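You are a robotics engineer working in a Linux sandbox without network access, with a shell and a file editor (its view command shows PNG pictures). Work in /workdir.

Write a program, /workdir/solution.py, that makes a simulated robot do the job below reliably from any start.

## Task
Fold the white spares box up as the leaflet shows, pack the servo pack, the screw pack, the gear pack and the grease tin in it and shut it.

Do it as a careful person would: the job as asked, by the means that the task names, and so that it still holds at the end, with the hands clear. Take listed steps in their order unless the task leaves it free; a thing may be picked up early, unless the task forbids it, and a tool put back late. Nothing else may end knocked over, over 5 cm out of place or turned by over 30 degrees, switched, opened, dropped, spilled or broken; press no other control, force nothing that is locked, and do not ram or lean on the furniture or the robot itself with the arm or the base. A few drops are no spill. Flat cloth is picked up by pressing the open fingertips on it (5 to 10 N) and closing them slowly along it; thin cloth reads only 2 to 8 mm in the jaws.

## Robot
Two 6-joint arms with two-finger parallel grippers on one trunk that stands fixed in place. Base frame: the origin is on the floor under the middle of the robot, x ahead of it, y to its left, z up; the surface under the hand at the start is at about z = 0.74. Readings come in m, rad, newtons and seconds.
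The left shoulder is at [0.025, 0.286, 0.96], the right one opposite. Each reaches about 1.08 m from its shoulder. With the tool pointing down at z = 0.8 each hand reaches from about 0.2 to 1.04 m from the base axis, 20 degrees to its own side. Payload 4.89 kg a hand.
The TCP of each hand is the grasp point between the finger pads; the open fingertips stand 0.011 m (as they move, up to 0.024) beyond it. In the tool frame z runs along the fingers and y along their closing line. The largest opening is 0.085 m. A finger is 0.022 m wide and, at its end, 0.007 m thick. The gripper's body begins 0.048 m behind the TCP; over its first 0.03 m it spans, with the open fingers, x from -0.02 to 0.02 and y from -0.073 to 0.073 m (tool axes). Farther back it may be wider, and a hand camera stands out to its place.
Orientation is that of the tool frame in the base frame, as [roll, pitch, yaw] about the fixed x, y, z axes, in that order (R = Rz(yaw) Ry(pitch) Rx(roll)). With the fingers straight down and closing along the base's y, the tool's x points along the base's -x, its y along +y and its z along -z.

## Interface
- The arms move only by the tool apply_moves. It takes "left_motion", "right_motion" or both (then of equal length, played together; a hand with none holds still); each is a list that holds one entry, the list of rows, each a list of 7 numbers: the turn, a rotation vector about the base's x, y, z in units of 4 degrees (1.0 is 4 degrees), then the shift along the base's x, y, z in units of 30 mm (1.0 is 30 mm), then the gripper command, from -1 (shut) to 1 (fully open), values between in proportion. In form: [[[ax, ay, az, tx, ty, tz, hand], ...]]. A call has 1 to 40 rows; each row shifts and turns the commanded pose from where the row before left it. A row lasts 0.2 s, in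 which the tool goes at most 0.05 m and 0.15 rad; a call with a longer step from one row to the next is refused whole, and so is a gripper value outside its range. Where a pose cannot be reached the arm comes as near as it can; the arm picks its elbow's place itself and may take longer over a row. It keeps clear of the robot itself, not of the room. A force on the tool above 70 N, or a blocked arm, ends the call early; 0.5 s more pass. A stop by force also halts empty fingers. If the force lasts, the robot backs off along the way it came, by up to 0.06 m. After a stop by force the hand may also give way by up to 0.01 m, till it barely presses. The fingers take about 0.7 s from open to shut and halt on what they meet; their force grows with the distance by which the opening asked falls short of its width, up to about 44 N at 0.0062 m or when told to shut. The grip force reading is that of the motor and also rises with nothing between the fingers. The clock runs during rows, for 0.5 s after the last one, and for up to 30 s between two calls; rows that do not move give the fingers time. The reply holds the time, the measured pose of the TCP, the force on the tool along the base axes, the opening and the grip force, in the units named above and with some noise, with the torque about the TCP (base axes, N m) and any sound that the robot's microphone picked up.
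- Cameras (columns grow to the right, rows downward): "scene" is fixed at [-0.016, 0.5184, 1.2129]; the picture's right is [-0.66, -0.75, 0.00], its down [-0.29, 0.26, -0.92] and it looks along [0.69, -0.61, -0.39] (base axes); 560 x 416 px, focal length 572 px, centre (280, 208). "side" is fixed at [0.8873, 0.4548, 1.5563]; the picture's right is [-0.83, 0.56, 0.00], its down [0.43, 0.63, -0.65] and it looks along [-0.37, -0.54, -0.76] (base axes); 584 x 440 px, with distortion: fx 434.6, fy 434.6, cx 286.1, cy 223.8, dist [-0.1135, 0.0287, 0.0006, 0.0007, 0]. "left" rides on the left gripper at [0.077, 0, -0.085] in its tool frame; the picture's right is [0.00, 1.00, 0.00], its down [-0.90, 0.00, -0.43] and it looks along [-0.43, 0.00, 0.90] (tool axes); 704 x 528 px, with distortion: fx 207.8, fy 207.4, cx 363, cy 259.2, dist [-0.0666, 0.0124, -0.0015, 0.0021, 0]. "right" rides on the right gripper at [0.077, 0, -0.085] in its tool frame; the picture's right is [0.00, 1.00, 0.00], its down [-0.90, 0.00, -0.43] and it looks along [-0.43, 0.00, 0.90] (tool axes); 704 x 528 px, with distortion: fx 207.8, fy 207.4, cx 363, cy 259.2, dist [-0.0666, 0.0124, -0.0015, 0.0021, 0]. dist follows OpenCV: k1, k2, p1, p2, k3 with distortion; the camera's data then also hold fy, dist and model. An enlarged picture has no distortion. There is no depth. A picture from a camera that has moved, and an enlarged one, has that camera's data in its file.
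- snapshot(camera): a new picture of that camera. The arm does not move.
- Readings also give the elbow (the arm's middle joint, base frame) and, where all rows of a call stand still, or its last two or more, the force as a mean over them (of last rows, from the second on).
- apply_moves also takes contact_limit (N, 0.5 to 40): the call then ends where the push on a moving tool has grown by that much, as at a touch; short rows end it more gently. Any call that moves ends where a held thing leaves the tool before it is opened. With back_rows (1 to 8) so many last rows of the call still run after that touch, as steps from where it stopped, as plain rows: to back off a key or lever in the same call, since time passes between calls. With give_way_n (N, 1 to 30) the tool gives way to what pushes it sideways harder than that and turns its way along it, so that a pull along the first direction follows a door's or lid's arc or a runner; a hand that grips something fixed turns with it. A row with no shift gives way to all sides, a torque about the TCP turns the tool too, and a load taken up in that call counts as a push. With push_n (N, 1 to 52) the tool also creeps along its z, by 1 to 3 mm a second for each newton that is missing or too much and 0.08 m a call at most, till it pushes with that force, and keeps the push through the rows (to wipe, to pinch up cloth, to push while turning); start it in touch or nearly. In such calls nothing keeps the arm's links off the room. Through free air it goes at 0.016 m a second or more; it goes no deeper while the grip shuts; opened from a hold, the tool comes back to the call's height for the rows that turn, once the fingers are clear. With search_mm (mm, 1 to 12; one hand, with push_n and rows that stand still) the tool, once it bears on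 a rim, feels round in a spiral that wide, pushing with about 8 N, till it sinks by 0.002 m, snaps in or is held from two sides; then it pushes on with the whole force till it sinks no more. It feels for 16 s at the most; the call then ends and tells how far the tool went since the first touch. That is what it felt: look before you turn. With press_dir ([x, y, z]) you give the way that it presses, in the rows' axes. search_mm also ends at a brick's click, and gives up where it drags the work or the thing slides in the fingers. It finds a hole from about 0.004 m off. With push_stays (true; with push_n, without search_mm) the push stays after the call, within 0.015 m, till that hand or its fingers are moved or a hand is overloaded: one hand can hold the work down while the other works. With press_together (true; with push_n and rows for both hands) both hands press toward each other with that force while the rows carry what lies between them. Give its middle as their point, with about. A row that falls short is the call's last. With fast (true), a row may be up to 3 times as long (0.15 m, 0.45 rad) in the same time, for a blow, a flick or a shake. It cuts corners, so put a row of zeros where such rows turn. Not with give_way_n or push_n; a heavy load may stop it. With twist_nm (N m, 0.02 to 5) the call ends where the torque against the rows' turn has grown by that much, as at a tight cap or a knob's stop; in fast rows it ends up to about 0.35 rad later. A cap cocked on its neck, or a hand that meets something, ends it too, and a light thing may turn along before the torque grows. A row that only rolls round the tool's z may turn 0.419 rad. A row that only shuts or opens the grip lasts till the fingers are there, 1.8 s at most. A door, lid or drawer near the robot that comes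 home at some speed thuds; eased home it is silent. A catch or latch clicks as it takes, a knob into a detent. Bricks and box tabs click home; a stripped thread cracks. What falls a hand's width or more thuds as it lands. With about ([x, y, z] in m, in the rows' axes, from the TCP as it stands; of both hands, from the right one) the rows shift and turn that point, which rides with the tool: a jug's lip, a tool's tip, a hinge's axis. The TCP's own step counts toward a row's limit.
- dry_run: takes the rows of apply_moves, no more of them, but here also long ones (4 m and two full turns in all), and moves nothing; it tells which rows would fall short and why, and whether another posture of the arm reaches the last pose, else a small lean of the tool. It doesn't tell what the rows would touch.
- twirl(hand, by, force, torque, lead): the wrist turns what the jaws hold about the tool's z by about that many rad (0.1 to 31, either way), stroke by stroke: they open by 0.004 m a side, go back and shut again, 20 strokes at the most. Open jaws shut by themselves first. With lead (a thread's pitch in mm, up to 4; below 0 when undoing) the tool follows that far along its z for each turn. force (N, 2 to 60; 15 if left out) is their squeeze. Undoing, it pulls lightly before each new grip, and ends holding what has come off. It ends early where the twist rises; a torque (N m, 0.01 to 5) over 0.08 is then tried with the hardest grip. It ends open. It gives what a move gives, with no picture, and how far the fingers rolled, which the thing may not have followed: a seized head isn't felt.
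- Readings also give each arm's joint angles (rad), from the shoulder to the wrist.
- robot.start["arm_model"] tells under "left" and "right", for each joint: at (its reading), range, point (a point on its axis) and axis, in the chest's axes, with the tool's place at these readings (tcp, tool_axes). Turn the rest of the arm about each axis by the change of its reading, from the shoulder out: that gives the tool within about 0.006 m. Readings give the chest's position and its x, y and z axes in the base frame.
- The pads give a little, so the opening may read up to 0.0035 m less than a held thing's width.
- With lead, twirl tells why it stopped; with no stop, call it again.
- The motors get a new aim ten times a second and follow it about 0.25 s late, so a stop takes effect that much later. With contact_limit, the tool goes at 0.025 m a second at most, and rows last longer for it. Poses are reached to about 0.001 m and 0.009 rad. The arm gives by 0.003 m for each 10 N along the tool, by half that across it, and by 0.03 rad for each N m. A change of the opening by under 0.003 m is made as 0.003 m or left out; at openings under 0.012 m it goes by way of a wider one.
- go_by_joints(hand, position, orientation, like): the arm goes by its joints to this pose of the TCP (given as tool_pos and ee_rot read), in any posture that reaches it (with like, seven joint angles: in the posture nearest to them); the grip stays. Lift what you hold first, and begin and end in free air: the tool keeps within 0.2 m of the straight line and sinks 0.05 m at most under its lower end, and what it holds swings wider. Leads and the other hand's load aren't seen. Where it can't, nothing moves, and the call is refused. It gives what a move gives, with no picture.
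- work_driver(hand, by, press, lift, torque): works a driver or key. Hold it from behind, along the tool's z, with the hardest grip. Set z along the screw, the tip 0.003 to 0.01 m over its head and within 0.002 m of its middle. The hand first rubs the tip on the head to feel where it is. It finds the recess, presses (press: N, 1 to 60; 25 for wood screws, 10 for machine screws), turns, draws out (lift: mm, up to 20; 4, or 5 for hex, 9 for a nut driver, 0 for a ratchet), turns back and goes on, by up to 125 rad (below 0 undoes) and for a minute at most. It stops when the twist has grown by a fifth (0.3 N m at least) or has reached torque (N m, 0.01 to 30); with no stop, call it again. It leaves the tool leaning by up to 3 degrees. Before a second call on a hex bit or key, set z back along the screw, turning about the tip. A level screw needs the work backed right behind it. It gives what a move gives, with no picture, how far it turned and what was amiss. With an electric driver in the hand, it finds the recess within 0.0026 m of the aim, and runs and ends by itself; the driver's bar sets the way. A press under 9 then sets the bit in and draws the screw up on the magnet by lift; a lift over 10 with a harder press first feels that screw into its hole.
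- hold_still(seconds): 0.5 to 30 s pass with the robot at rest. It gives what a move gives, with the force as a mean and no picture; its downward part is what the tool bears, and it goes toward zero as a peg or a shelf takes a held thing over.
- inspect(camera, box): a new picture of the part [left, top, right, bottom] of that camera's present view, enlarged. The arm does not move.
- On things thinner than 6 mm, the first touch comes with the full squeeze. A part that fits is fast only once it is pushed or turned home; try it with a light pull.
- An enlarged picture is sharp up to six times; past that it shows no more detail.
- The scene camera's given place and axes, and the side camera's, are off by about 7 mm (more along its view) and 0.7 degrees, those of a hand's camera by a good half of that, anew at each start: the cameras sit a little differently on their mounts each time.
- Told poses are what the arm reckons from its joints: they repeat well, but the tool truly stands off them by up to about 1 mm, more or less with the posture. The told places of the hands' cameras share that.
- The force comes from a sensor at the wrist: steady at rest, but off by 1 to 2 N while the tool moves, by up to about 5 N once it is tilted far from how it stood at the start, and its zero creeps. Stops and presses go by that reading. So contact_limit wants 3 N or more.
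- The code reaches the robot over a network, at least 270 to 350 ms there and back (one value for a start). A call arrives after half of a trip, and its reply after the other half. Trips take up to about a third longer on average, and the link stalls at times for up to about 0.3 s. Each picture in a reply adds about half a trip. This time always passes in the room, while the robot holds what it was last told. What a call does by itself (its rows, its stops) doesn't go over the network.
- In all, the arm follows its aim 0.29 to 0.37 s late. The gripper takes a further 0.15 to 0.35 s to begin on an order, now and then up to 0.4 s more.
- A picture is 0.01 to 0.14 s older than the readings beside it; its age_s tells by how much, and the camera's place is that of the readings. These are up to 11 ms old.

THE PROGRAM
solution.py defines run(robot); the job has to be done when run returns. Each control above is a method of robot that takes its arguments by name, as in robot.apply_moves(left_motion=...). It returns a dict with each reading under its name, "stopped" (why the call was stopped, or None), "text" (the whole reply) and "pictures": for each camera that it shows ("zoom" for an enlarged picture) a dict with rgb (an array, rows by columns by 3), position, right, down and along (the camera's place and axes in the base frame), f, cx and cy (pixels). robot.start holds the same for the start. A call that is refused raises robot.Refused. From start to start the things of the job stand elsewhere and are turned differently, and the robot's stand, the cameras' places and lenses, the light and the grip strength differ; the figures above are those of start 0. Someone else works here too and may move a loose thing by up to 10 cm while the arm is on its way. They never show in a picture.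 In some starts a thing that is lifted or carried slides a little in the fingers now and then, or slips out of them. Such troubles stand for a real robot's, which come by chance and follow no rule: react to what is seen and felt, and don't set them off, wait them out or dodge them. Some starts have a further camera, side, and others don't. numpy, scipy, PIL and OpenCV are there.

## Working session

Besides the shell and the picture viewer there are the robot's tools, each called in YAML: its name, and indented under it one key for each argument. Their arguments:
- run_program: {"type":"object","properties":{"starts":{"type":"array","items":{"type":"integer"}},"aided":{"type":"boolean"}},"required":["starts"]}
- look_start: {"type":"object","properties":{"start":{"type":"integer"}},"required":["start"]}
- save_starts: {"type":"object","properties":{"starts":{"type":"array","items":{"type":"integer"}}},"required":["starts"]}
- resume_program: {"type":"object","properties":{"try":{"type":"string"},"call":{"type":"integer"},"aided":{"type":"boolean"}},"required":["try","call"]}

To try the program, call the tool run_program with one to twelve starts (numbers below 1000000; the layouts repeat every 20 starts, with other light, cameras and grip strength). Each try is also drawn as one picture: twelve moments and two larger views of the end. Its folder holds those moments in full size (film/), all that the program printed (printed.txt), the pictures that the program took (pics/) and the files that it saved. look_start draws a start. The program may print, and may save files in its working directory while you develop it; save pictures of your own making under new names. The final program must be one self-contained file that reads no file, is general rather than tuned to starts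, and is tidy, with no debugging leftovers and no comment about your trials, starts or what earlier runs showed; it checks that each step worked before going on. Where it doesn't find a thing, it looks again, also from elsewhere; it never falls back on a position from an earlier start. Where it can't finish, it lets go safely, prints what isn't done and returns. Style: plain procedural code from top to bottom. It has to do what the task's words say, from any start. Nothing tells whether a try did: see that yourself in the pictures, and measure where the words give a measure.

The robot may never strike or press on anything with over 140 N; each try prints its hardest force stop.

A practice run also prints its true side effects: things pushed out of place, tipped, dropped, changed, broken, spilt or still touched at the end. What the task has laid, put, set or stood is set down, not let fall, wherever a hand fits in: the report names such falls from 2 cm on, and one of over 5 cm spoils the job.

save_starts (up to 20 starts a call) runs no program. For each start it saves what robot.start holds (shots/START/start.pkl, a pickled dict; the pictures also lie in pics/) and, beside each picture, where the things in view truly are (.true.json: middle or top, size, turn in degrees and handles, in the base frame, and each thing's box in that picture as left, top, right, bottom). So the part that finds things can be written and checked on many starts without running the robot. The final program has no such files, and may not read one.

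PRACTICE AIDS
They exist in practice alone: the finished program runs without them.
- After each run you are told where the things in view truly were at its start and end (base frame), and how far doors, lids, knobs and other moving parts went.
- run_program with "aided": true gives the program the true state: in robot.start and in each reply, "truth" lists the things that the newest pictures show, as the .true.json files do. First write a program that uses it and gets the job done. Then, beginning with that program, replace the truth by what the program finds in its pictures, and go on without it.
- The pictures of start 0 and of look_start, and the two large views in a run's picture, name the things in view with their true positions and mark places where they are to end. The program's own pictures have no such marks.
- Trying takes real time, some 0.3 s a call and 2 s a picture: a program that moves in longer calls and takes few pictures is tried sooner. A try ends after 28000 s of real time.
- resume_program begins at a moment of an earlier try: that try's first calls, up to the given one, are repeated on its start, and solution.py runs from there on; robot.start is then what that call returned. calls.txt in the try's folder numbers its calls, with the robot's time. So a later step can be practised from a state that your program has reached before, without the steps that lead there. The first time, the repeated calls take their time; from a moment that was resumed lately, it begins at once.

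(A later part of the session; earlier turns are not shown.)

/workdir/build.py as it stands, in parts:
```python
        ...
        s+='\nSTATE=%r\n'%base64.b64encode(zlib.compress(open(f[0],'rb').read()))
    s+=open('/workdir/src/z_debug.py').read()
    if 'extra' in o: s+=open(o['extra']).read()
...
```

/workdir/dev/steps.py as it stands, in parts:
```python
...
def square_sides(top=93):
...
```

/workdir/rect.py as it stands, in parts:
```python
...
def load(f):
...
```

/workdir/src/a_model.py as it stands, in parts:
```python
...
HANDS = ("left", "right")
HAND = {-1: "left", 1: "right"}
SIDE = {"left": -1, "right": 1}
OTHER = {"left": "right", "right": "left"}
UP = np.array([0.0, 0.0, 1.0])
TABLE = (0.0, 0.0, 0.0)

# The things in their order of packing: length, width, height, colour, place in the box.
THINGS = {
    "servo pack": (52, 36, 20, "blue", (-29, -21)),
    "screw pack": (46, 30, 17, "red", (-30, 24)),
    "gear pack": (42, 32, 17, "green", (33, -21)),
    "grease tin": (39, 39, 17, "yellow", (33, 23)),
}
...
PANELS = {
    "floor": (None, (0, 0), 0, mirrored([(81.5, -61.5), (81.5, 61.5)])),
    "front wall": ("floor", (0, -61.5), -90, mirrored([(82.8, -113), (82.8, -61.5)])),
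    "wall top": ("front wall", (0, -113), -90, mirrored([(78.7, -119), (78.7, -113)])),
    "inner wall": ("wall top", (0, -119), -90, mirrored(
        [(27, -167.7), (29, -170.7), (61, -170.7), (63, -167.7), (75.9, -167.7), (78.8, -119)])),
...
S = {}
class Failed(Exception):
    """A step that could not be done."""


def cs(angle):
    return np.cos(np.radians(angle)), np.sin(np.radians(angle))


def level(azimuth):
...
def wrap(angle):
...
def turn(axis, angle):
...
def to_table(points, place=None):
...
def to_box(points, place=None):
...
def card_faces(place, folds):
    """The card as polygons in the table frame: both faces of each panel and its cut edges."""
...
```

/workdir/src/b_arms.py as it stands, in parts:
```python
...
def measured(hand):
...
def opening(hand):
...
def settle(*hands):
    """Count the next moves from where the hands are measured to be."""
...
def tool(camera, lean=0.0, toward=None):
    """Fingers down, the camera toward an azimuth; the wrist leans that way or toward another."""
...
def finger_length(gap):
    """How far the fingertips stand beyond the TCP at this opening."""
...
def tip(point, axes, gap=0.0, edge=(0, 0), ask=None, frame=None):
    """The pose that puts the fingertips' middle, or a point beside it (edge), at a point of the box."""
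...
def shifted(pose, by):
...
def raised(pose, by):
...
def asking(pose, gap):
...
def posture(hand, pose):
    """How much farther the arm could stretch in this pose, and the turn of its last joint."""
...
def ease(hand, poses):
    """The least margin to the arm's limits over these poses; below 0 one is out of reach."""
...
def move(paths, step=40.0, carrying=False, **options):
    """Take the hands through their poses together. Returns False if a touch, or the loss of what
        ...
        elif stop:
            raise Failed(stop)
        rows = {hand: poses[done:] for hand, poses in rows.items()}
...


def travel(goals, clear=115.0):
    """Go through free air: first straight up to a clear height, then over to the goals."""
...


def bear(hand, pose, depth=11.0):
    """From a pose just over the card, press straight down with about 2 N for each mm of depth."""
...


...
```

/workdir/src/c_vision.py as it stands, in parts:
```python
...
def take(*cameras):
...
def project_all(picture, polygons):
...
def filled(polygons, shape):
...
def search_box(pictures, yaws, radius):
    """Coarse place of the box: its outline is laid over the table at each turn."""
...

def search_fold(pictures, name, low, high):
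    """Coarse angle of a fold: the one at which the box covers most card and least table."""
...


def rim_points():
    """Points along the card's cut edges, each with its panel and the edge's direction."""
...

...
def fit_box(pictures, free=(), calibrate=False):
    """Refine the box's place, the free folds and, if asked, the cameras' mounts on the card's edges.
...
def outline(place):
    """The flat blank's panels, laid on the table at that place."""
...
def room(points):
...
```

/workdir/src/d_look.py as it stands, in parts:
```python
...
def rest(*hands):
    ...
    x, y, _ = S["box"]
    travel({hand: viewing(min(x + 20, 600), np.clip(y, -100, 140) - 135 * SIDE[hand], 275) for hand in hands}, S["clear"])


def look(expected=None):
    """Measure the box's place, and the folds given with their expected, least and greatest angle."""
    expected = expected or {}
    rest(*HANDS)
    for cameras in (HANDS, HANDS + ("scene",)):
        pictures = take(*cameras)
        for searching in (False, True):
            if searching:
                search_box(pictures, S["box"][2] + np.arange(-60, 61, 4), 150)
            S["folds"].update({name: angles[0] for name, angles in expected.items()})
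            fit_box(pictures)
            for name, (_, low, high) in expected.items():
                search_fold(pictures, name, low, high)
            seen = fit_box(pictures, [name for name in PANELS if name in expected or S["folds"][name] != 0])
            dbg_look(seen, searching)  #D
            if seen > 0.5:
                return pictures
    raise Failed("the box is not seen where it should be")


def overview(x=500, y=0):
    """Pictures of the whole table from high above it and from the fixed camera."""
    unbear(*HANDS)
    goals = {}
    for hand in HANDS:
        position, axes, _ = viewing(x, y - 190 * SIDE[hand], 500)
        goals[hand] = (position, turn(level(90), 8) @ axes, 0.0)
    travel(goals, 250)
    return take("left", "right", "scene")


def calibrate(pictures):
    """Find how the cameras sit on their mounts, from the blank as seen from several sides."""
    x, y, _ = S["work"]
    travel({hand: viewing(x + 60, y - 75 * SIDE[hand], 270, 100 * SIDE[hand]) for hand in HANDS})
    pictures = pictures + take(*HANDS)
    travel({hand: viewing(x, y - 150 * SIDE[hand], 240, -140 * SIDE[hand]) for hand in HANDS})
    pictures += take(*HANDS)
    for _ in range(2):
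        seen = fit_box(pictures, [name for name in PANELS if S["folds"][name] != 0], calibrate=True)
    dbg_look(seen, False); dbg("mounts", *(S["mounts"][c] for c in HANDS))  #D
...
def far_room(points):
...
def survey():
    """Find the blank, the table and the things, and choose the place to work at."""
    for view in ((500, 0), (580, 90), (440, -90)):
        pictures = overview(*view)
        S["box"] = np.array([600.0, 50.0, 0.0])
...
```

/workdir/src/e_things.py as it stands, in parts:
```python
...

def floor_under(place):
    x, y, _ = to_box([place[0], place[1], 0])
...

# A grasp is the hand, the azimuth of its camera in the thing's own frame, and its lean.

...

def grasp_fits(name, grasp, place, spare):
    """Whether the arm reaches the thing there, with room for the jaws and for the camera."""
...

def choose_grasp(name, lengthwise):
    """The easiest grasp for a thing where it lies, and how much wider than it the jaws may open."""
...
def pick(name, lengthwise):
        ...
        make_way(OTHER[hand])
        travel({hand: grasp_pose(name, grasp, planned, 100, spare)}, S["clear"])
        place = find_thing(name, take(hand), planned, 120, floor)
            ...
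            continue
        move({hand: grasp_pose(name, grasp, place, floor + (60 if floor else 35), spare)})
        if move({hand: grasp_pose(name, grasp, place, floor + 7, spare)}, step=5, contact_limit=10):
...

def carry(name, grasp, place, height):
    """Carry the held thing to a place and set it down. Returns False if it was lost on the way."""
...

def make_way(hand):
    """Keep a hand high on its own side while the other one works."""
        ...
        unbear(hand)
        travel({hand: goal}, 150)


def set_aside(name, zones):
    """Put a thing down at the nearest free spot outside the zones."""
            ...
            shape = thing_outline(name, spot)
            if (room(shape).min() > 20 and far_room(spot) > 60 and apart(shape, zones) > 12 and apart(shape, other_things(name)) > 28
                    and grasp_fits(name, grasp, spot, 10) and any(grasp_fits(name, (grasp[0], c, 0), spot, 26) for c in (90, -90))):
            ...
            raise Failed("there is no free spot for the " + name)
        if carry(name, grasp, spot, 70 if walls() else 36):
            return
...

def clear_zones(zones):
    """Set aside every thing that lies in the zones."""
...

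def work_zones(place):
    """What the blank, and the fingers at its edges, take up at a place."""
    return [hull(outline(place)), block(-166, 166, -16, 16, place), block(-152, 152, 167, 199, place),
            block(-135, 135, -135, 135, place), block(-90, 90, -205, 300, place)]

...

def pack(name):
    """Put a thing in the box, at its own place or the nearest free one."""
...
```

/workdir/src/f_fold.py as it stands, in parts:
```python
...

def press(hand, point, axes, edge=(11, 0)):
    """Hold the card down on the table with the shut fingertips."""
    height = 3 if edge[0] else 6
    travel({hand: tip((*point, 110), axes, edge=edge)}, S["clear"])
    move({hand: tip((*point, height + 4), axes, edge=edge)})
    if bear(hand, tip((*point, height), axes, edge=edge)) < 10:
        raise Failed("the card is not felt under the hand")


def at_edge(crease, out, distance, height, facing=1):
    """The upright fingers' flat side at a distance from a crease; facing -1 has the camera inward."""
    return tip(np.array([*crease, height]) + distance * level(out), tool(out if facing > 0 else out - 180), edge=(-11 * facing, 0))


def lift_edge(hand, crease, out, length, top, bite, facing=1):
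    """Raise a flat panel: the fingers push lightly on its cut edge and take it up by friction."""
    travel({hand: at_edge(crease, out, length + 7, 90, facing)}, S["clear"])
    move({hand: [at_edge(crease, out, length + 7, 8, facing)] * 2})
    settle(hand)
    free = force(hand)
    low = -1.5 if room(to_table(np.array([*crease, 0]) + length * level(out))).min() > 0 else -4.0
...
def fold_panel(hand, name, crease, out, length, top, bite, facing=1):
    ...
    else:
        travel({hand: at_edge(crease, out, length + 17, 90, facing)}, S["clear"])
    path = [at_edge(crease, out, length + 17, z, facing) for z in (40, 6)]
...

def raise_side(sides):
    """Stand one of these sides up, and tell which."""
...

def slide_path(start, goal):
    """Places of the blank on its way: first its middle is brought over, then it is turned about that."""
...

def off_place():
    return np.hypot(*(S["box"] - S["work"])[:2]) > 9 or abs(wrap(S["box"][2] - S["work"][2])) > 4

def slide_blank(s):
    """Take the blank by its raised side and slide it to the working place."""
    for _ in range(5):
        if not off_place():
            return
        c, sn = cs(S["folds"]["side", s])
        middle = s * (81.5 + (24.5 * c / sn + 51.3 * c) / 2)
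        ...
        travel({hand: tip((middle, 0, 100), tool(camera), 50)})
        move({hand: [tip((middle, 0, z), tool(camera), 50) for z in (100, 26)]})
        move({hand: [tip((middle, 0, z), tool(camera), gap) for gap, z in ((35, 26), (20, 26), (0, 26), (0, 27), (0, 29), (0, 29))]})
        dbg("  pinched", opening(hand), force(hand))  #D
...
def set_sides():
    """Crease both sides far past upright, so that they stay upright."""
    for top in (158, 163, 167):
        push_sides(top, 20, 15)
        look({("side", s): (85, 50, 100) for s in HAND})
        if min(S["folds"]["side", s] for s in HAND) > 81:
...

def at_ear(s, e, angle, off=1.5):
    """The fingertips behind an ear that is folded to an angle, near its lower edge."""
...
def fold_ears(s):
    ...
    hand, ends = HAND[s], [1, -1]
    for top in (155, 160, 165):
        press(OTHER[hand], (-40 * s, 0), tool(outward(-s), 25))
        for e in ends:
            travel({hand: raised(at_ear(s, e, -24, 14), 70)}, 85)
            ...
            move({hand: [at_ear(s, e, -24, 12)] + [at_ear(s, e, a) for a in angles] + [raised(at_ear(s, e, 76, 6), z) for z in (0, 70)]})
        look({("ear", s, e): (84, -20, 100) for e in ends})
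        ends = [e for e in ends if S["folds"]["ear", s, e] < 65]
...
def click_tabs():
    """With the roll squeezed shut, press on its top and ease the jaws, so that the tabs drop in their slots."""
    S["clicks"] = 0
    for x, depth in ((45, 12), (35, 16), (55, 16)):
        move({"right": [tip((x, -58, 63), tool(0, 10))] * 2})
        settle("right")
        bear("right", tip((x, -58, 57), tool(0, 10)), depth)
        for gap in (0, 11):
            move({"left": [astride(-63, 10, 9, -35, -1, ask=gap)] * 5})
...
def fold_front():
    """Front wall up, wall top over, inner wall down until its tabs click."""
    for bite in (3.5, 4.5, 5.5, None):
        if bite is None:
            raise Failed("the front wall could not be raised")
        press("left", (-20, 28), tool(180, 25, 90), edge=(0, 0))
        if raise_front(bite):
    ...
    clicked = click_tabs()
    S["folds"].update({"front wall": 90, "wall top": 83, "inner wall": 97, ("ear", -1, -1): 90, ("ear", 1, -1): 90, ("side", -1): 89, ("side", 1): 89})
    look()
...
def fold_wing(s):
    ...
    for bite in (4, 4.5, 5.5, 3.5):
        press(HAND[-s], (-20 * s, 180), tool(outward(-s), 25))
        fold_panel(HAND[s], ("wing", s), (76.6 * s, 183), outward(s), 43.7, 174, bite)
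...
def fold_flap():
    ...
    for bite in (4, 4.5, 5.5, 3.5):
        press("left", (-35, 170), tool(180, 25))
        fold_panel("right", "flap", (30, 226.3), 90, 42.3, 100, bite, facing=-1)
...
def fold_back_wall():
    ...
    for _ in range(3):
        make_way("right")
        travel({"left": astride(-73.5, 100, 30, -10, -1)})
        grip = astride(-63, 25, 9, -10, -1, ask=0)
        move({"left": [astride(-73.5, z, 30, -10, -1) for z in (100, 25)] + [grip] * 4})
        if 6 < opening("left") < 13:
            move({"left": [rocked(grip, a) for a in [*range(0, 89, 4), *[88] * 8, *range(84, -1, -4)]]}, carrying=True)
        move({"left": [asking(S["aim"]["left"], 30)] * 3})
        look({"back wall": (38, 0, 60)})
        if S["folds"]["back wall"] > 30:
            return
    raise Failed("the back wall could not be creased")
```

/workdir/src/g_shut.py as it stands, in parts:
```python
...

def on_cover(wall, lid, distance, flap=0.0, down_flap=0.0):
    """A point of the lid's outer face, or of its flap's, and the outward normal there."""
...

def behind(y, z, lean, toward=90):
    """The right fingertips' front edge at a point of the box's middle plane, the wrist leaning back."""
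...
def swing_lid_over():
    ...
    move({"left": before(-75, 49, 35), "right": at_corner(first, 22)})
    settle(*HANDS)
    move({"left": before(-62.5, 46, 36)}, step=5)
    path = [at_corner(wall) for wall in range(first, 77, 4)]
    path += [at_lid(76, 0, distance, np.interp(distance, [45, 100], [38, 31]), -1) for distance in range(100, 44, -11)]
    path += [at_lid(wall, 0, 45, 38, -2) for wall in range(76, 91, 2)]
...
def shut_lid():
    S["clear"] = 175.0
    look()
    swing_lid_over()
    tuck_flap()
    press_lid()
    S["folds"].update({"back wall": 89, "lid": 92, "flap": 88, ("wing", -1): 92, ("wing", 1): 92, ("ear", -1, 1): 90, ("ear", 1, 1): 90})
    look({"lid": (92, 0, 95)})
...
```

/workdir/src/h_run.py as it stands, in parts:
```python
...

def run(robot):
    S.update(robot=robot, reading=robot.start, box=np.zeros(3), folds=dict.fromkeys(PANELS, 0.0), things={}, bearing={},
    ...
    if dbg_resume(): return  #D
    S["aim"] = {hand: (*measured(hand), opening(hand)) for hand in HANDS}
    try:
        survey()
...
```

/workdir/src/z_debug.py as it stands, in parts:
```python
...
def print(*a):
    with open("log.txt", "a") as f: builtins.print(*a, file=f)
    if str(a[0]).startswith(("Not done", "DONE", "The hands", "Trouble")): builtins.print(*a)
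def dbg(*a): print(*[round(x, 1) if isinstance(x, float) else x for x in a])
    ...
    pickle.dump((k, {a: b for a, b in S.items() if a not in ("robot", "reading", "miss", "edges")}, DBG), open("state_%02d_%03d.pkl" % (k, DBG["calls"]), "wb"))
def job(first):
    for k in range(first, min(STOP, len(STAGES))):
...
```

```bash
cd /workdir; python3 - <<'E'
def sub(p, pairs):
    s=open(p).read()
    for a,b in pairs:
        if isinstance(a,tuple):
            i=s.index(a[0]); j=s.index(a[1],i) if a[1] else len(s); s=s[:i]+b+s[j:]
        else:
            assert s.count(a)==1,(p,a,s.count(a)); s=s.replace(a,b)
    open(p,'w').write(s)
open('sub.py','w').write('''def sub(p, pairs):
    p='/workdir/src/'+p; s=open(p).read()
    for a,b in pairs:
        if isinstance(a,tuple):
            i=s.index(a[0]); j=s.index(a[1],i) if a[1] else len(s); s=s[:i]+b+s[j:]
        else:
            assert s.count(a)==1,(p,a,s.count(a)); s=s.replace(a,b)
    open(p,'w').write(s)
''')
sub('src/a_model.py',[('TABLE = (0.0, 0.0, 0.0)\n',''),
('''    """A step that could not be done."""
''','''    """A step that could not be done."""


class Upset(Failed):
    """A step that was broken off by something unforeseen, and may be begun again."""
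''')])
sub('src/b_arms.py',[('raise Failed(stop)','raise Upset(stop)'),
(('def travel(','def bear('),'''def spin_between(hand, start, goal):
    """The turn about the vertical from one pose to another, the way round that the wrist allows."""
    roll = posture(hand, goal)[1] - posture(hand, start)[1]
    change = goal[1] @ start[1].T
    return wrap(np.degrees(np.arctan2(change[1, 0] - change[0, 1], change[0, 0] + change[1, 1])) + roll) - roll


def travel(goals, clear=None):
    """Go through free air: up to a clear height, over to the goals and down to them."""
    height = (S["clear"] if clear is None else clear) + finger_length(0)
    paths = {}
    for hand, goal in goals.items():
        start, over = (raised(pose, max(0.0, height - pose[0][2])) for pose in (S["aim"][hand], goal))
        if ease(hand, [over]) < 0 and over[0][2] > goal[0][2]:
            over = shifted(over, -level(0) * (over[0][2] - goal[0][2]))
        spin = spin_between(hand, start, over)
        halfway = Rotation.from_matrix([turn(UP, spin / 2) @ start[1], turn(UP, -spin / 2) @ over[1]]).mean().as_matrix()
        paths[hand] = [start, ((start[0] + over[0]) / 2, halfway, goal[2]), over, goal]
    move(paths)
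    settle(*goals)


def lower(hand, pose):
    """Come down, feeling, to a pose that should be free."""
    if not move({hand: pose}, step=10, contact_limit=12):
        raise Upset("something is in the way of the %s hand" % hand)


''')])
sub('src/c_vision.py',[
(('def search_fold(','def rim_points'),'''def over_table(picture):
    """The pixels that look toward the table top, where white can only be card."""
    rows, columns = np.indices(picture["card"].shape)
    rays = np.dstack([columns, rows, np.ones_like(rows)]) @ np.linalg.inv(picture["K"]).T @ picture["axes"]
    return room(picture["position"] - rays * picture["position"][2] / np.minimum(rays[..., 2:], -0.01)).min(2) > 8


def search_fold(pictures, name, low, high):
    """Coarse angle of a fold: the one at which the box covers most card and least table."""
    angles = np.arange(low, high + 1, 5.0)
    scores = -0.3 * abs(angles - S["folds"][name])
    for picture in pictures:
        evidence = np.minimum(picture["card"], over_table(picture))
        for i, angle in enumerate(angles):
            faces = card_faces(S["box"], {**S["folds"], name: angle})
            scores[i] += (evidence * filled(project_all(picture, faces), evidence.shape)).sum()
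    S["folds"][name] = angles[scores.argmax()]


''')])
sub('src/d_look.py',[('for hand in hands}, S["clear"])','for hand in hands})'),
(('def look(','def overview'),'''def look(expected=None):
    """Measure the box's place, and the folds given with their expected, least and greatest angle."""
    expected = expected or {}
    box, folds = S["box"], {**S["folds"], **{name: angles[0] for name, angles in expected.items()}}
    rest(*HANDS)
    for again in (False, True):
        pictures = overview(min(box[0], 580), box[1]) if again else take(*HANDS)
        for radius in (0, 250):
            S["box"], S["folds"] = box, dict(folds)
            if radius:
                search_box(pictures, box[2] + np.arange(-92, 93, 4), radius)
            fit_box(pictures)
            for name, (_, low, high) in expected.items():
                search_fold(pictures, name, low, high)
            seen = fit_box(pictures, list(expected))
            dbg_look(seen, radius)  #D
            if seen > 0.45:
                follow_things(pictures, box)
                return
    S["box"], S["folds"] = box, folds
    raise Failed("the box is not seen where it should be")


def follow_things(pictures, box_before):
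    """Things in the box have gone along with it; those on the table may have been moved by someone."""
    for name, place in S["things"].items():
        x, y, _ = to_box([*place[:2], 0], box_before)
        if floor_under(place, box_before):
            S["things"][name] = np.array([*to_table((x, y, 0))[:2], place[2] + S["box"][2] - box_before[2]])
        else:
            score, found = match_thing(name, pictures, place, 130, 0.0)
            if score > 0.3 and np.hypot(*(found - place)[:2]) > 12:
                dbg("  MOVED", name, place, found, score)  #D
                S["things"][name] = found


def floor_under(place, box=None):
    """The height of what a thing lies on: the table, or the floor of the box once its walls stand."""
    x, y, _ = to_box([*place[:2], 0], box)
    return 3.0 if abs(x) < 80 and abs(y) < 60 and S["folds"]["front wall"] > 45 else 0.0


def confirm_box(camera):
    """Make sure that the box has stayed where it was seen."""
    before = S["box"]
    seen = fit_box(take(camera))
    shift, S["box"] = S["box"] - before, before
    dbg("  confirm %.2f" % seen, shift)  #D
    if seen < 0.2 or np.hypot(*shift[:2]) > 6 or abs(shift[2]) > 4:
        raise Upset("the box has been moved")


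''')])
sub('src/e_things.py',[
(('def floor_under(','# A grasp is'),'''def raised_lid():
    """What stands higher than the walls, as seen from above."""
    points = np.concatenate(card_faces(S["box"], S["folds"]))
    high = points[points[:, 2] > 62]
    return [hull([high])] if len(high) else []


'''),
(('def grasp_fits(','def choose_grasp'),'''def hand_outline(grasp, place):
    """The gripper's body and its camera as seen from above."""
    return block(-25, 105, -76, 76, (place[0], place[1], place[2] + grasp[1]))


def grasp_fits(name, grasp, place, spare):
    """Whether the arm reaches the thing there, with room for the jaws, the hand and its camera."""
    half = (span(name, grasp) + spare) / 2 + 9
    jaws = block(-12, 12, -half, half, (place[0], place[1], place[2] + grasp[1]))
    return (apart(jaws, other_things(name)) > 3 and apart(jaws, walls()) > 0 and apart(hand_outline(grasp, place), raised_lid()) > 0
            and far_room(to_table(100 * level(grasp[1]), place)) > -10
            and ease(grasp[0], [grasp_pose(name, grasp, place, z, spare) for z in (7, 100)]) > 0)


'''),
('spare)}, S["clear"])','spare)})'),
(('def carry(','def make_way'),'''def route(name, grasp, start, goal):
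    """The poses that carry a thing low over the table, round the raised lid and over the walls."""
    ways = [[place[:2]] for place in (start, goal)]
    if apart(hull([block(-110, 110, -110, 110, (*place[:2], 0)) for place in (start, goal)]), raised_lid()) < 0:
        for way in ways:
            x, y, _ = to_box([*way[0], 0])
            lane = max(abs(x), 200) * (np.sign(x) if abs(x) > 100 else SIDE[grasp[0]])
            if y > 55:
                way += [to_table((lane, y, 0))[:2], to_table((lane, 0, 0))[:2]]
    corners = np.array(ways[0] + ways[1][::-1])
    along = np.r_[0, np.cumsum(np.linalg.norm(np.diff(corners, axis=0), axis=1) + 1)]
    spin = spin_between(grasp[0], *(grasp_pose(name, grasp, place, 36, -9) for place in (start, goal)))
    poses = []
    for k in np.linspace(0, 1, 3 + int(along[-1] / 22)):
        place = (*(np.interp(k * along[-1], along, c) for c in corners.T), start[2] + k * spin)
        height = np.interp(min(apart(thing_outline(name, place), walls()), 99), [35, 70], [73, 36])
        poses.append(grasp_pose(name, grasp, place, height, -9))
    return poses


def carry(name, grasp, place):
    """Carry the held thing to a place and set it down, or else back. Tells whether it lies there now."""
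    hand, origin = grasp[0], S["things"][name]
    S["carrying"] = hand
    for start, goal in ((origin, place), (place, origin)):
        held = move({hand: route(name, grasp, start, goal)}, step=25, carrying=True) and opening(hand) > span(name, grasp) - 5
        if not held:
            break
        settle(hand)
        down = grasp_pose(name, grasp, goal, floor_under(goal) + 7, -9)
        move({hand: down}, step=5, carrying=True, contact_limit=8)
        held = opening(hand) > span(name, grasp) - 5
        if not held or S["aim"][hand][0][2] - down[0][2] < 13:
            break
    S["carrying"] = None
    dbg("  carried", name, goal, held, opening(hand))  #D
    parted = asking(S["aim"][hand], span(name, grasp) + 7)
    move({hand: [parted] * 3 + [raised(parted, 115 - parted[0][2])]})
    found = find_thing(name, take(hand), goal, 24, floor_under(goal)) if held else None
    dbg_thing(name, found)  #D
    if found is None:
        find_things([name], overview())
    else:
        S["things"][name] = found
    return found is not None and goal is place


'''),
('travel({hand: goal}, 150)','travel({hand: goal})'),
('carry(name, grasp, spot, 70 if walls() else 36)','carry(name, grasp, spot)'),
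('def set_aside(name, zones):','def set_aside(name, zones):'),
('apart(shape, zones) > 12','apart(shape, zones) > 18'),
(('def clear_zones(','def work_zones'),'''def clear_zones(zones, margin):
    """Set aside every thing that lies in the zones or within a margin of them."""
    for done in range(8):
        names = [name for name, place in S["things"].items() if apart(thing_outline(name, place), zones) < margin]
        if not names:
            return look() if done else None
        names.sort(key=lambda name: choose_grasp(name, False)[0] is None)
        set_aside(names[0], zones)
    raise Failed("the things could not be cleared out of the way")


'''),
(('def pack(',None),'''def place_in_box(name, grasp):
    """The thing's own place in the box, or the nearest one that is free."""
    _, width, _, _, own = THINGS[name]
    spots = [(own[0] + i, own[1] + k) for i in range(-80, 81, 2) for k in range(-60, 61, 2)]
    for x, y in sorted(spots, key=lambda spot: np.hypot(spot[0] - own[0], spot[1] - own[1])):
        place = np.array([*to_table((x, y, 0))[:2], S["box"][2] - 90 - grasp[1]])
        if (abs(x) < 50 and -41 < y - width / 2 and y + width / 2 < 47
                and apart(thing_outline(name, place), other_things(name)) > 3 and grasp_fits(name, grasp, place, 4)):
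            return place
    return None


def pack(name):
    """Set a thing down in the box, clear of where the lid's wings and flap come."""
    for _ in range(6):
        grasp = pick(name, lengthwise=True)
        if grasp is None and in_box(name):
            return
        if grasp is None:
            set_aside(name, work_zones(S["box"]))
            continue
        place = place_in_box(name, grasp)
        placed = carry(name, grasp, S["things"][name] if place is None else place)
        if place is None:
            raise Failed("there is no room in the box for the " + name)
        lies = S["things"][name]
        look()
        S["things"][name] = lies
        if placed and in_box(name):
            return
    raise Failed("the %s is not in the box" % name)
''')])
sub('src/f_fold.py',[
(('def press(','def at_edge'),'''def press(hand, point, axes, edge=(11, 0)):
    """Hold the card down on the table with the shut fingertips."""
    height = 3 if edge[0] else 6
    travel({hand: tip((*point, 110), axes, edge=edge)})
    lower(hand, tip((*point, height + 4), axes, edge=edge))
    if bear(hand, tip((*point, height), axes, edge=edge)) < 10:
        raise Upset("the card is not felt under the hand")
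    confirm_box(OTHER[hand])


def clear_around():
    clear_zones(work_zones(S["box"]), -4)


'''),
('''90, facing)}, S["clear"])
    move({hand: [at_edge(crease, out, length + 7, 8, facing)] * 2})
    settle(hand)
''','''90, facing)})
    lower(hand, at_edge(crease, out, length + 7, 8, facing))
    settle(hand)
'''),
('length + 17, 90, facing)}, S["clear"])','length + 17, 90, facing)})'),
(('def raise_side(','def slide_path'),'''def raise_side(sides, zones):
    """Stand one of these sides up."""
    for bite in (4, 4.5, 5.5, 3.5):
        s = side_hands(sides)[0]
        clear_zones(zones + [block(130 * s, 172 * s, -16, 16, S["box"])], 8 if zones else 0)
        s, hand, point, axes = side_hands([s])
        press(OTHER[hand], point, axes)
        fold_panel(hand, ("side", s), (81.5 * s, 0), outward(s), 51.3, 110, bite)
        look({("side", s): (60, 0, 90)})
        if S["folds"]["side", s] > 45:
            return
        sides = [s]
    raise Failed("a side could not be raised")


def higher_side():
    return max(HAND, key=lambda s: S["folds"]["side", s])


def raise_first_side():
    look()
    raise_side(list(HAND), slide_zones())


def raise_second_side():
    calibrate(take(*HANDS))
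    rest(*HANDS)
    raise_side([-higher_side()], [])


'''),
('''def off_place():''','''def slide_zones():
    return [hull(outline(place)) for place in slide_path(S["box"], S["work"])] + work_zones(S["work"])


def off_place():'''),
('''def slide_blank(s):
    """Take the blank by its raised side and slide it to the working place."""
    for _ in range(5):
        if not off_place():
            return
''','''def slide_blank():
    """Take the blank by its raised side and slide it to the working place."""
    s = higher_side()
    for _ in range(5):
        if not off_place():
            return
        clear_zones(slide_zones(), -4)
'''),
('''        move({hand: [tip((middle, 0, z), tool(camera), 50) for z in (100, 26)]})
''','''        lower(hand, tip((middle, 0, 26), tool(camera), 50))
'''),
('''    for top in (158, 163, 167):
''','''    for top in (158, 163, 167):
        clear_around()
'''),
('''def at_ear(''','''def square_sides():
    """Folding the ears draws the sides out a little; push them upright again."""
    for top in (93, 105, 120):
        push_sides(top, 10)
        look({("side", s): (90, 70, 100) for s in HAND})
        if min(S["folds"]["side", s] for s in HAND) > 87:
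            return
    raise Failed("the sides do not stand upright")


def at_ear('''),
('''    for top in (155, 160, 165):
''','''    for top in (155, 160, 165):
        clear_around()
'''),
('look({("ear", s, e): (84, -20, 100) for e in ends})','look({**{("ear", s, e): (84, -20, 100) for e in ends}, ("side", s): (87, 70, 100)})'),
('''    S["clicks"] = 0
    for x, depth in ((45, 12), (35, 16), (55, 16)):''','''    for x, depth in ((45, 12), (35, 16), (50, 16), (40, 20), (45, 20)):'''),
('''    for bite in (3.5, 4.5, 5.5, None):
        if bite is None:
            raise Failed("the front wall could not be raised")
''','''    S["clicks"] = 0
    for bite in (3.5, 4.5, 5.5, None):
        if bite is None:
            raise Failed("the front wall could not be raised")
        clear_around()
'''),
(', ("side", -1): 89, ("side", 1): 89})','})'),
('''        press(HAND[-s], (-20''','''        clear_around()
        press(HAND[-s], (-20'''),
('''        press("left", (-35, 170)''','''        clear_around()
        press("left", (-35, 170)'''),
('''        make_way("right")
        travel({"left": astride(-73.5, 100, 30, -10, -1)})
        grip = astride(-63, 25, 9, -10, -1, ask=0)
        move({"left": [astride(-73.5, z, 30, -10, -1) for z in (100, 25)] + [grip] * 4})
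''','''        clear_around()
        make_way("right")
        travel({"left": astride(-73.5, 100, 30, -10, -1)})
        lower("left", astride(-73.5, 25, 30, -10, -1))
        grip = astride(-63, 25, 9, -10, -1, ask=0)
        move({"left": [grip] * 4})
'''),
('''        move({"left": [asking(S["aim"]["left"], 30)] * 3})
''','''        move({"left": [asking(S["aim"]["left"], 30)] * 3})
        S["clear"] = 165.0
'''),
('''    raise Failed("the back wall could not be creased")
''','''    raise Failed("the back wall could not be creased")


def level_roll():
    """Press on top of the front roll, so that it lies flat and its tabs sit deep."""
    travel({"right": tip((20, -58, 100), tool(0, 10))})
    lower("right", tip((20, -58, 63), tool(0, 10)))
    bear("right", tip((20, -58, 57), tool(0, 10)), 13)
    look()
''')])
sub('src/g_shut.py',[
(('def on_cover(','def behind'),'''def rising(angle):
    """The direction in the box's middle plane that rises at an angle from its Y."""
    return np.array([0, *cs(angle)])


def on_cover(wall, lid, distance, flap=0.0, down_flap=0.0):
    """A point of the lid's outer face, or of its flap's, and the outward normal there."""
    normal = rising(wall + lid + flap - 90)
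    point = [0, 61.5, 1.5] + 51.5 * rising(wall) + distance * rising(wall + lid) + down_flap * rising(wall + lid + flap)
    return point + 1.5 * normal, normal


'''),
('''    S["clear"] = 175.0
    look()
''',''),
('"back wall": 89,','"back wall": 88,')])
sub('src/h_run.py',[(('def run(',None),'''def carefully(step, *arguments):
    """Do a step; if it is upset, lift the hands, look again and begin it anew."""
    if dbg_stage(step, *arguments): return  #D
    for _ in range(3):
        try:
            return step(*arguments)
        except Upset as trouble:
            print("Trouble: %s." % trouble)
            let_go()
            look()
    raise Failed("a step was upset again and again")


def run(robot):
    S.update(robot=robot, reading=robot.start, box=np.zeros(3), folds=dict.fromkeys(PANELS, 0.0), things={}, bearing={},
             mounts={camera: np.zeros(7) for camera in HANDS + ("scene",)}, clicks=0, carrying=None, clear=115.0)
    S["aim"] = {hand: (*measured(hand), opening(hand)) for hand in HANDS}
    to_do = ["fold the box", *("pack the " + name for name in THINGS), "shut the lid"]
    try:
        if not dbg_resume():  #D
         survey()
        carefully(raise_first_side)
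        carefully(slide_blank)
        carefully(raise_second_side)
        carefully(set_sides)
        for s in (1, -1):
            carefully(fold_ears, s)
        carefully(square_sides)
        carefully(fold_front)
        for s in (1, -1):
            carefully(fold_wing, s)
        carefully(fold_flap)
        carefully(fold_back_wall)
        carefully(level_roll)
        to_do.pop(0)
        for name in THINGS:
            carefully(pack, name)
            to_do.pop(0)
        carefully(shut_lid)
        dbg_state("end")  #D
        print("The box is folded, packed and shut.")
    except (Failed, robot.Refused) as trouble:
        print("Not done: %s (%s)." % (", ".join(to_do), trouble))
        dbg_state("failed")  #D
        try:
            let_go()
        except (Failed, robot.Refused) as trouble:
            print("The hands could not be lifted clear: %s." % trouble)
'''),
('''    settle(*HANDS)
    if S["carrying"]:
        hand = S["carrying"]
''','''    settle(*HANDS)
    hand, S["carrying"], S["bearing"] = S["carrying"], None, {}
    if hand:
''')])
s=open('src/h_run.py').read().replace('''        if not dbg_resume():  #D
         survey()''','''        dbg_resume()  #D
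        survey()''');open('src/h_run.py','w').write(s)
sub('src/d_look.py',[('''and choose the place to work at."""
''','''and choose the place to work at."""
    if "STATE" in globals(): return  #D
''')])
sub('src/z_debug.py',[(('def job(',None),'''def dbg_stage(step, *a):
    k = CUR["k"] = CUR["k"] + 1
    if k < CUR["first"]: return True
    if k == CUR["first"] and "TEST" in globals() and TEST(): CUR["first"] = 99; return True
    if k <= STOP: dbg_save(k)
    if k >= STOP: return True
    print("== stage", k, step.__name__, *a, "call", DBG["calls"], "t", S["reading"]["time_s"])
CUR = {"k": -1, "first": 0}
def dbg_resume():
    S["robot"] = Spy(S["robot"])
    if "STATE" not in globals():
        DBG["cams"] = {c: {**{k: v for k, v in p.items() if k != "rgb"}, "shape": p["rgb"].shape[:2]} for c, p in S["robot"].start["pictures"].items()}
        return
    CUR["first"], state, d = pickle.loads(zlib.decompress(base64.b64decode(STATE))); S.update(state); DBG.update(d)
'''),('("Not done", "DONE",','("Not done", "The box",')])
sub('src/h_run.py',[('''    S["aim"] = {hand: (*measured(hand), opening(hand)) for hand in HANDS}
''','''    if "left_tool_pos" not in robot.start: S["reading"] = robot.hold_still(seconds=0.5)  #D
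    S["aim"] = {hand: (*measured(hand), opening(hand)) for hand in HANDS}
''')])
E
./build.py; python3 -m pyflakes solution.py 2>&1 | head; cat > t.py <<'E'
import glob,pickle
exec(''.join(open(f).read() for f in sorted(glob.glob('/workdir/src/[a-g]_*.py'))))
np.set_printoptions(precision=1,suppress=True,linewidth=200)
for r in (6,12,11,3):
    k,st,d=pickle.load(open(glob.glob('runs/041_start%d/state_08*'%r)[0],'rb')); S.update(st)
    print(r,to_box(np.c_[raised_lid()[0],np.zeros(len(raised_lid()[0]))])[:,:2].round().tolist())
    for name in THINGS:
        g,sp=choose_grasp(name,True)
        if g is None: print(name,'none',choose_grasp(name,False)); continue
        pl=place_in_box(name,g); R=route(name,g,S['things'][name],pl)
        print(name,g,sp,round(ease(g[0],R)),[tuple(to_box(p[0]).round().astype(int).tolist()) for p in R[::4]], np.abs(R[-1][1]-grasp_pose(name,g,pl,36,-9)[1]).max().round(3))
E
python3 t.py
```

```text
1568 lines
python3.13: No module named pyflakes
6 [[61.0, 208.0], [-61.0, 208.0], [-78.0, 201.0], [-78.0, 194.0], [-77.0, 111.0], [76.0, 111.0], [78.0, 194.0], [78.0, 201.0]]
servo pack ('left', 90, 0) 22 281 [(-243, -37, 57), (-165, -31, 88), (-87, -25, 94)] 0.0
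screw pack ('right', 90, 0) 22 208 [(245, -60, 58), (172, -38, 80), (98, -15, 95), (25, 7, 95)] 0.0
gear pack ('left', 90, 0) 22 202 [(-220, 242, 58), (-220, 160, 58), (-220, 77, 58), (-214, 0, 58), (-132, -7, 95), (-49, -14, 95), (33, -21, 95)] 0.0
grease tin ('right', 90, 0) 22 252 [(245, 99, 59), (245, 22, 59), (189, 6, 59), (111, 15, 96), (33, 23, 96)] 0.0
12 [[61.0, 201.0], [-61.0, 201.0], [-78.0, 198.0], [-78.0, 191.0], [-76.0, 109.0], [76.0, 109.0], [78.0, 191.0], [78.0, 198.0]]
servo pack ('left', 90, 0) 22 177 [(-157, -125, 87), (-100, -79, 94), (-43, -33, 94)] 0.0
screw pack none (('right', 90, 20), 22)
gear pack ('left', 90, 0) 22 269 [(-185, 63, 61), (-200, 1, 58), (-123, -7, 95), (-45, -14, 95), (33, -21, 95)] 0.0
grease tin ('right', 90, 0) 22 252 [(326, 146, 59), (326, 67, 59), (313, 1, 59), (233, 7, 59), (153, 14, 94), (73, 20, 96)] 0.0
11 [[61.0, 207.0], [-61.0, 207.0], [-78.0, 200.0], [-78.0, 194.0], [-77.0, 110.0], [77.0, 110.0], [78.0, 194.0], [78.0, 200.0]]
servo pack ('right', 90, 0) 22 240 [(281, 36, 57), (203, 22, 57), (126, 8, 94), (48, -7, 94), (-29, -21, 94)] 0.0
screw pack ('right', 90, 0) 22 200 [(275, 221, 58), (275, 141, 58), (275, 60, 58), (253, 2, 58), (172, 8, 80), (91, 14, 95), (10, 21, 95)] 0.0
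gear pack ('left', 90, 0) 22 157 [(-163, 262, 78), (-200, 217, 58), (-200, 135, 58), (-200, 53, 58), (-171, -3, 78), (-90, -10, 95), (-8, -17, 95)] 0.0
grease tin ('right', 90, 0) 22 252 [(270, 117, 59), (270, 39, 59), (230, 4, 59), (151, 12, 96), (72, 19, 96)] 0.0
3 [[-61.0, 206.0], [-78.0, 200.0], [-78.0, 194.0], [-77.0, 110.0], [77.0, 110.0], [78.0, 194.0], [78.0, 200.0], [61.0, 206.0]]
servo pack ('left', 90, 0) 22 149 [(-128, 255, 94), (-200, 244, 57), (-200, 161, 57), (-200, 78, 57), (-194, -1, 61), (-112, -11, 94), (-29, -21, 94)] 0.0
screw pack ('right', 90, 0) 22 205 [(385, 11, 58), (302, 13, 58), (219, 16, 58), (136, 19, 95), (53, 21, 95), (-30, 24, 95)] 0.0
gear pack ('left', 90, 0) 22 272 [(-219, 38, 58), (-141, 20, 95), (-64, 2, 95), (14, -16, 95)] 0.0
grease tin ('right', 90, 0) 22 249 [(318, 42, 59), (242, 37, 59), (166, 32, 80), (90, 27, 96)] 0.0
```

```bash
cd /workdir; python3 - <<'E'
from sub import sub
sub('f_fold.py',[('def raise_side(sides, zones):','def raise_side(sides):'),
('''clear_zones(zones + [block(130 * s, 172 * s, -16, 16, S["box"])], 8 if zones else 0)''','''clear_zones(slide_zones() + [block(130 * s, 178 * s, -20, 20, S["box"])], -4)'''),
('''    look()
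    raise_side(list(HAND), slide_zones())''','''    look()
    clear_zones(slide_zones(), 8)
    raise_side(list(HAND))'''),
('raise_side([-higher_side()], [])','raise_side([-higher_side()])')])
sub('e_things.py',[('block(-166, 166, -16, 16, place), block(-152, 152, 167, 199, place)','block(-174, 174, -16, 16, place), block(-162, 162, 167, 199, place)'),
('block(-90, 90, -205, 300, place)','block(-90, 90, -205, 280, place), block(14, 46, 270, 310, place)')])
E
./build.py
```

```text
1569 lines
```

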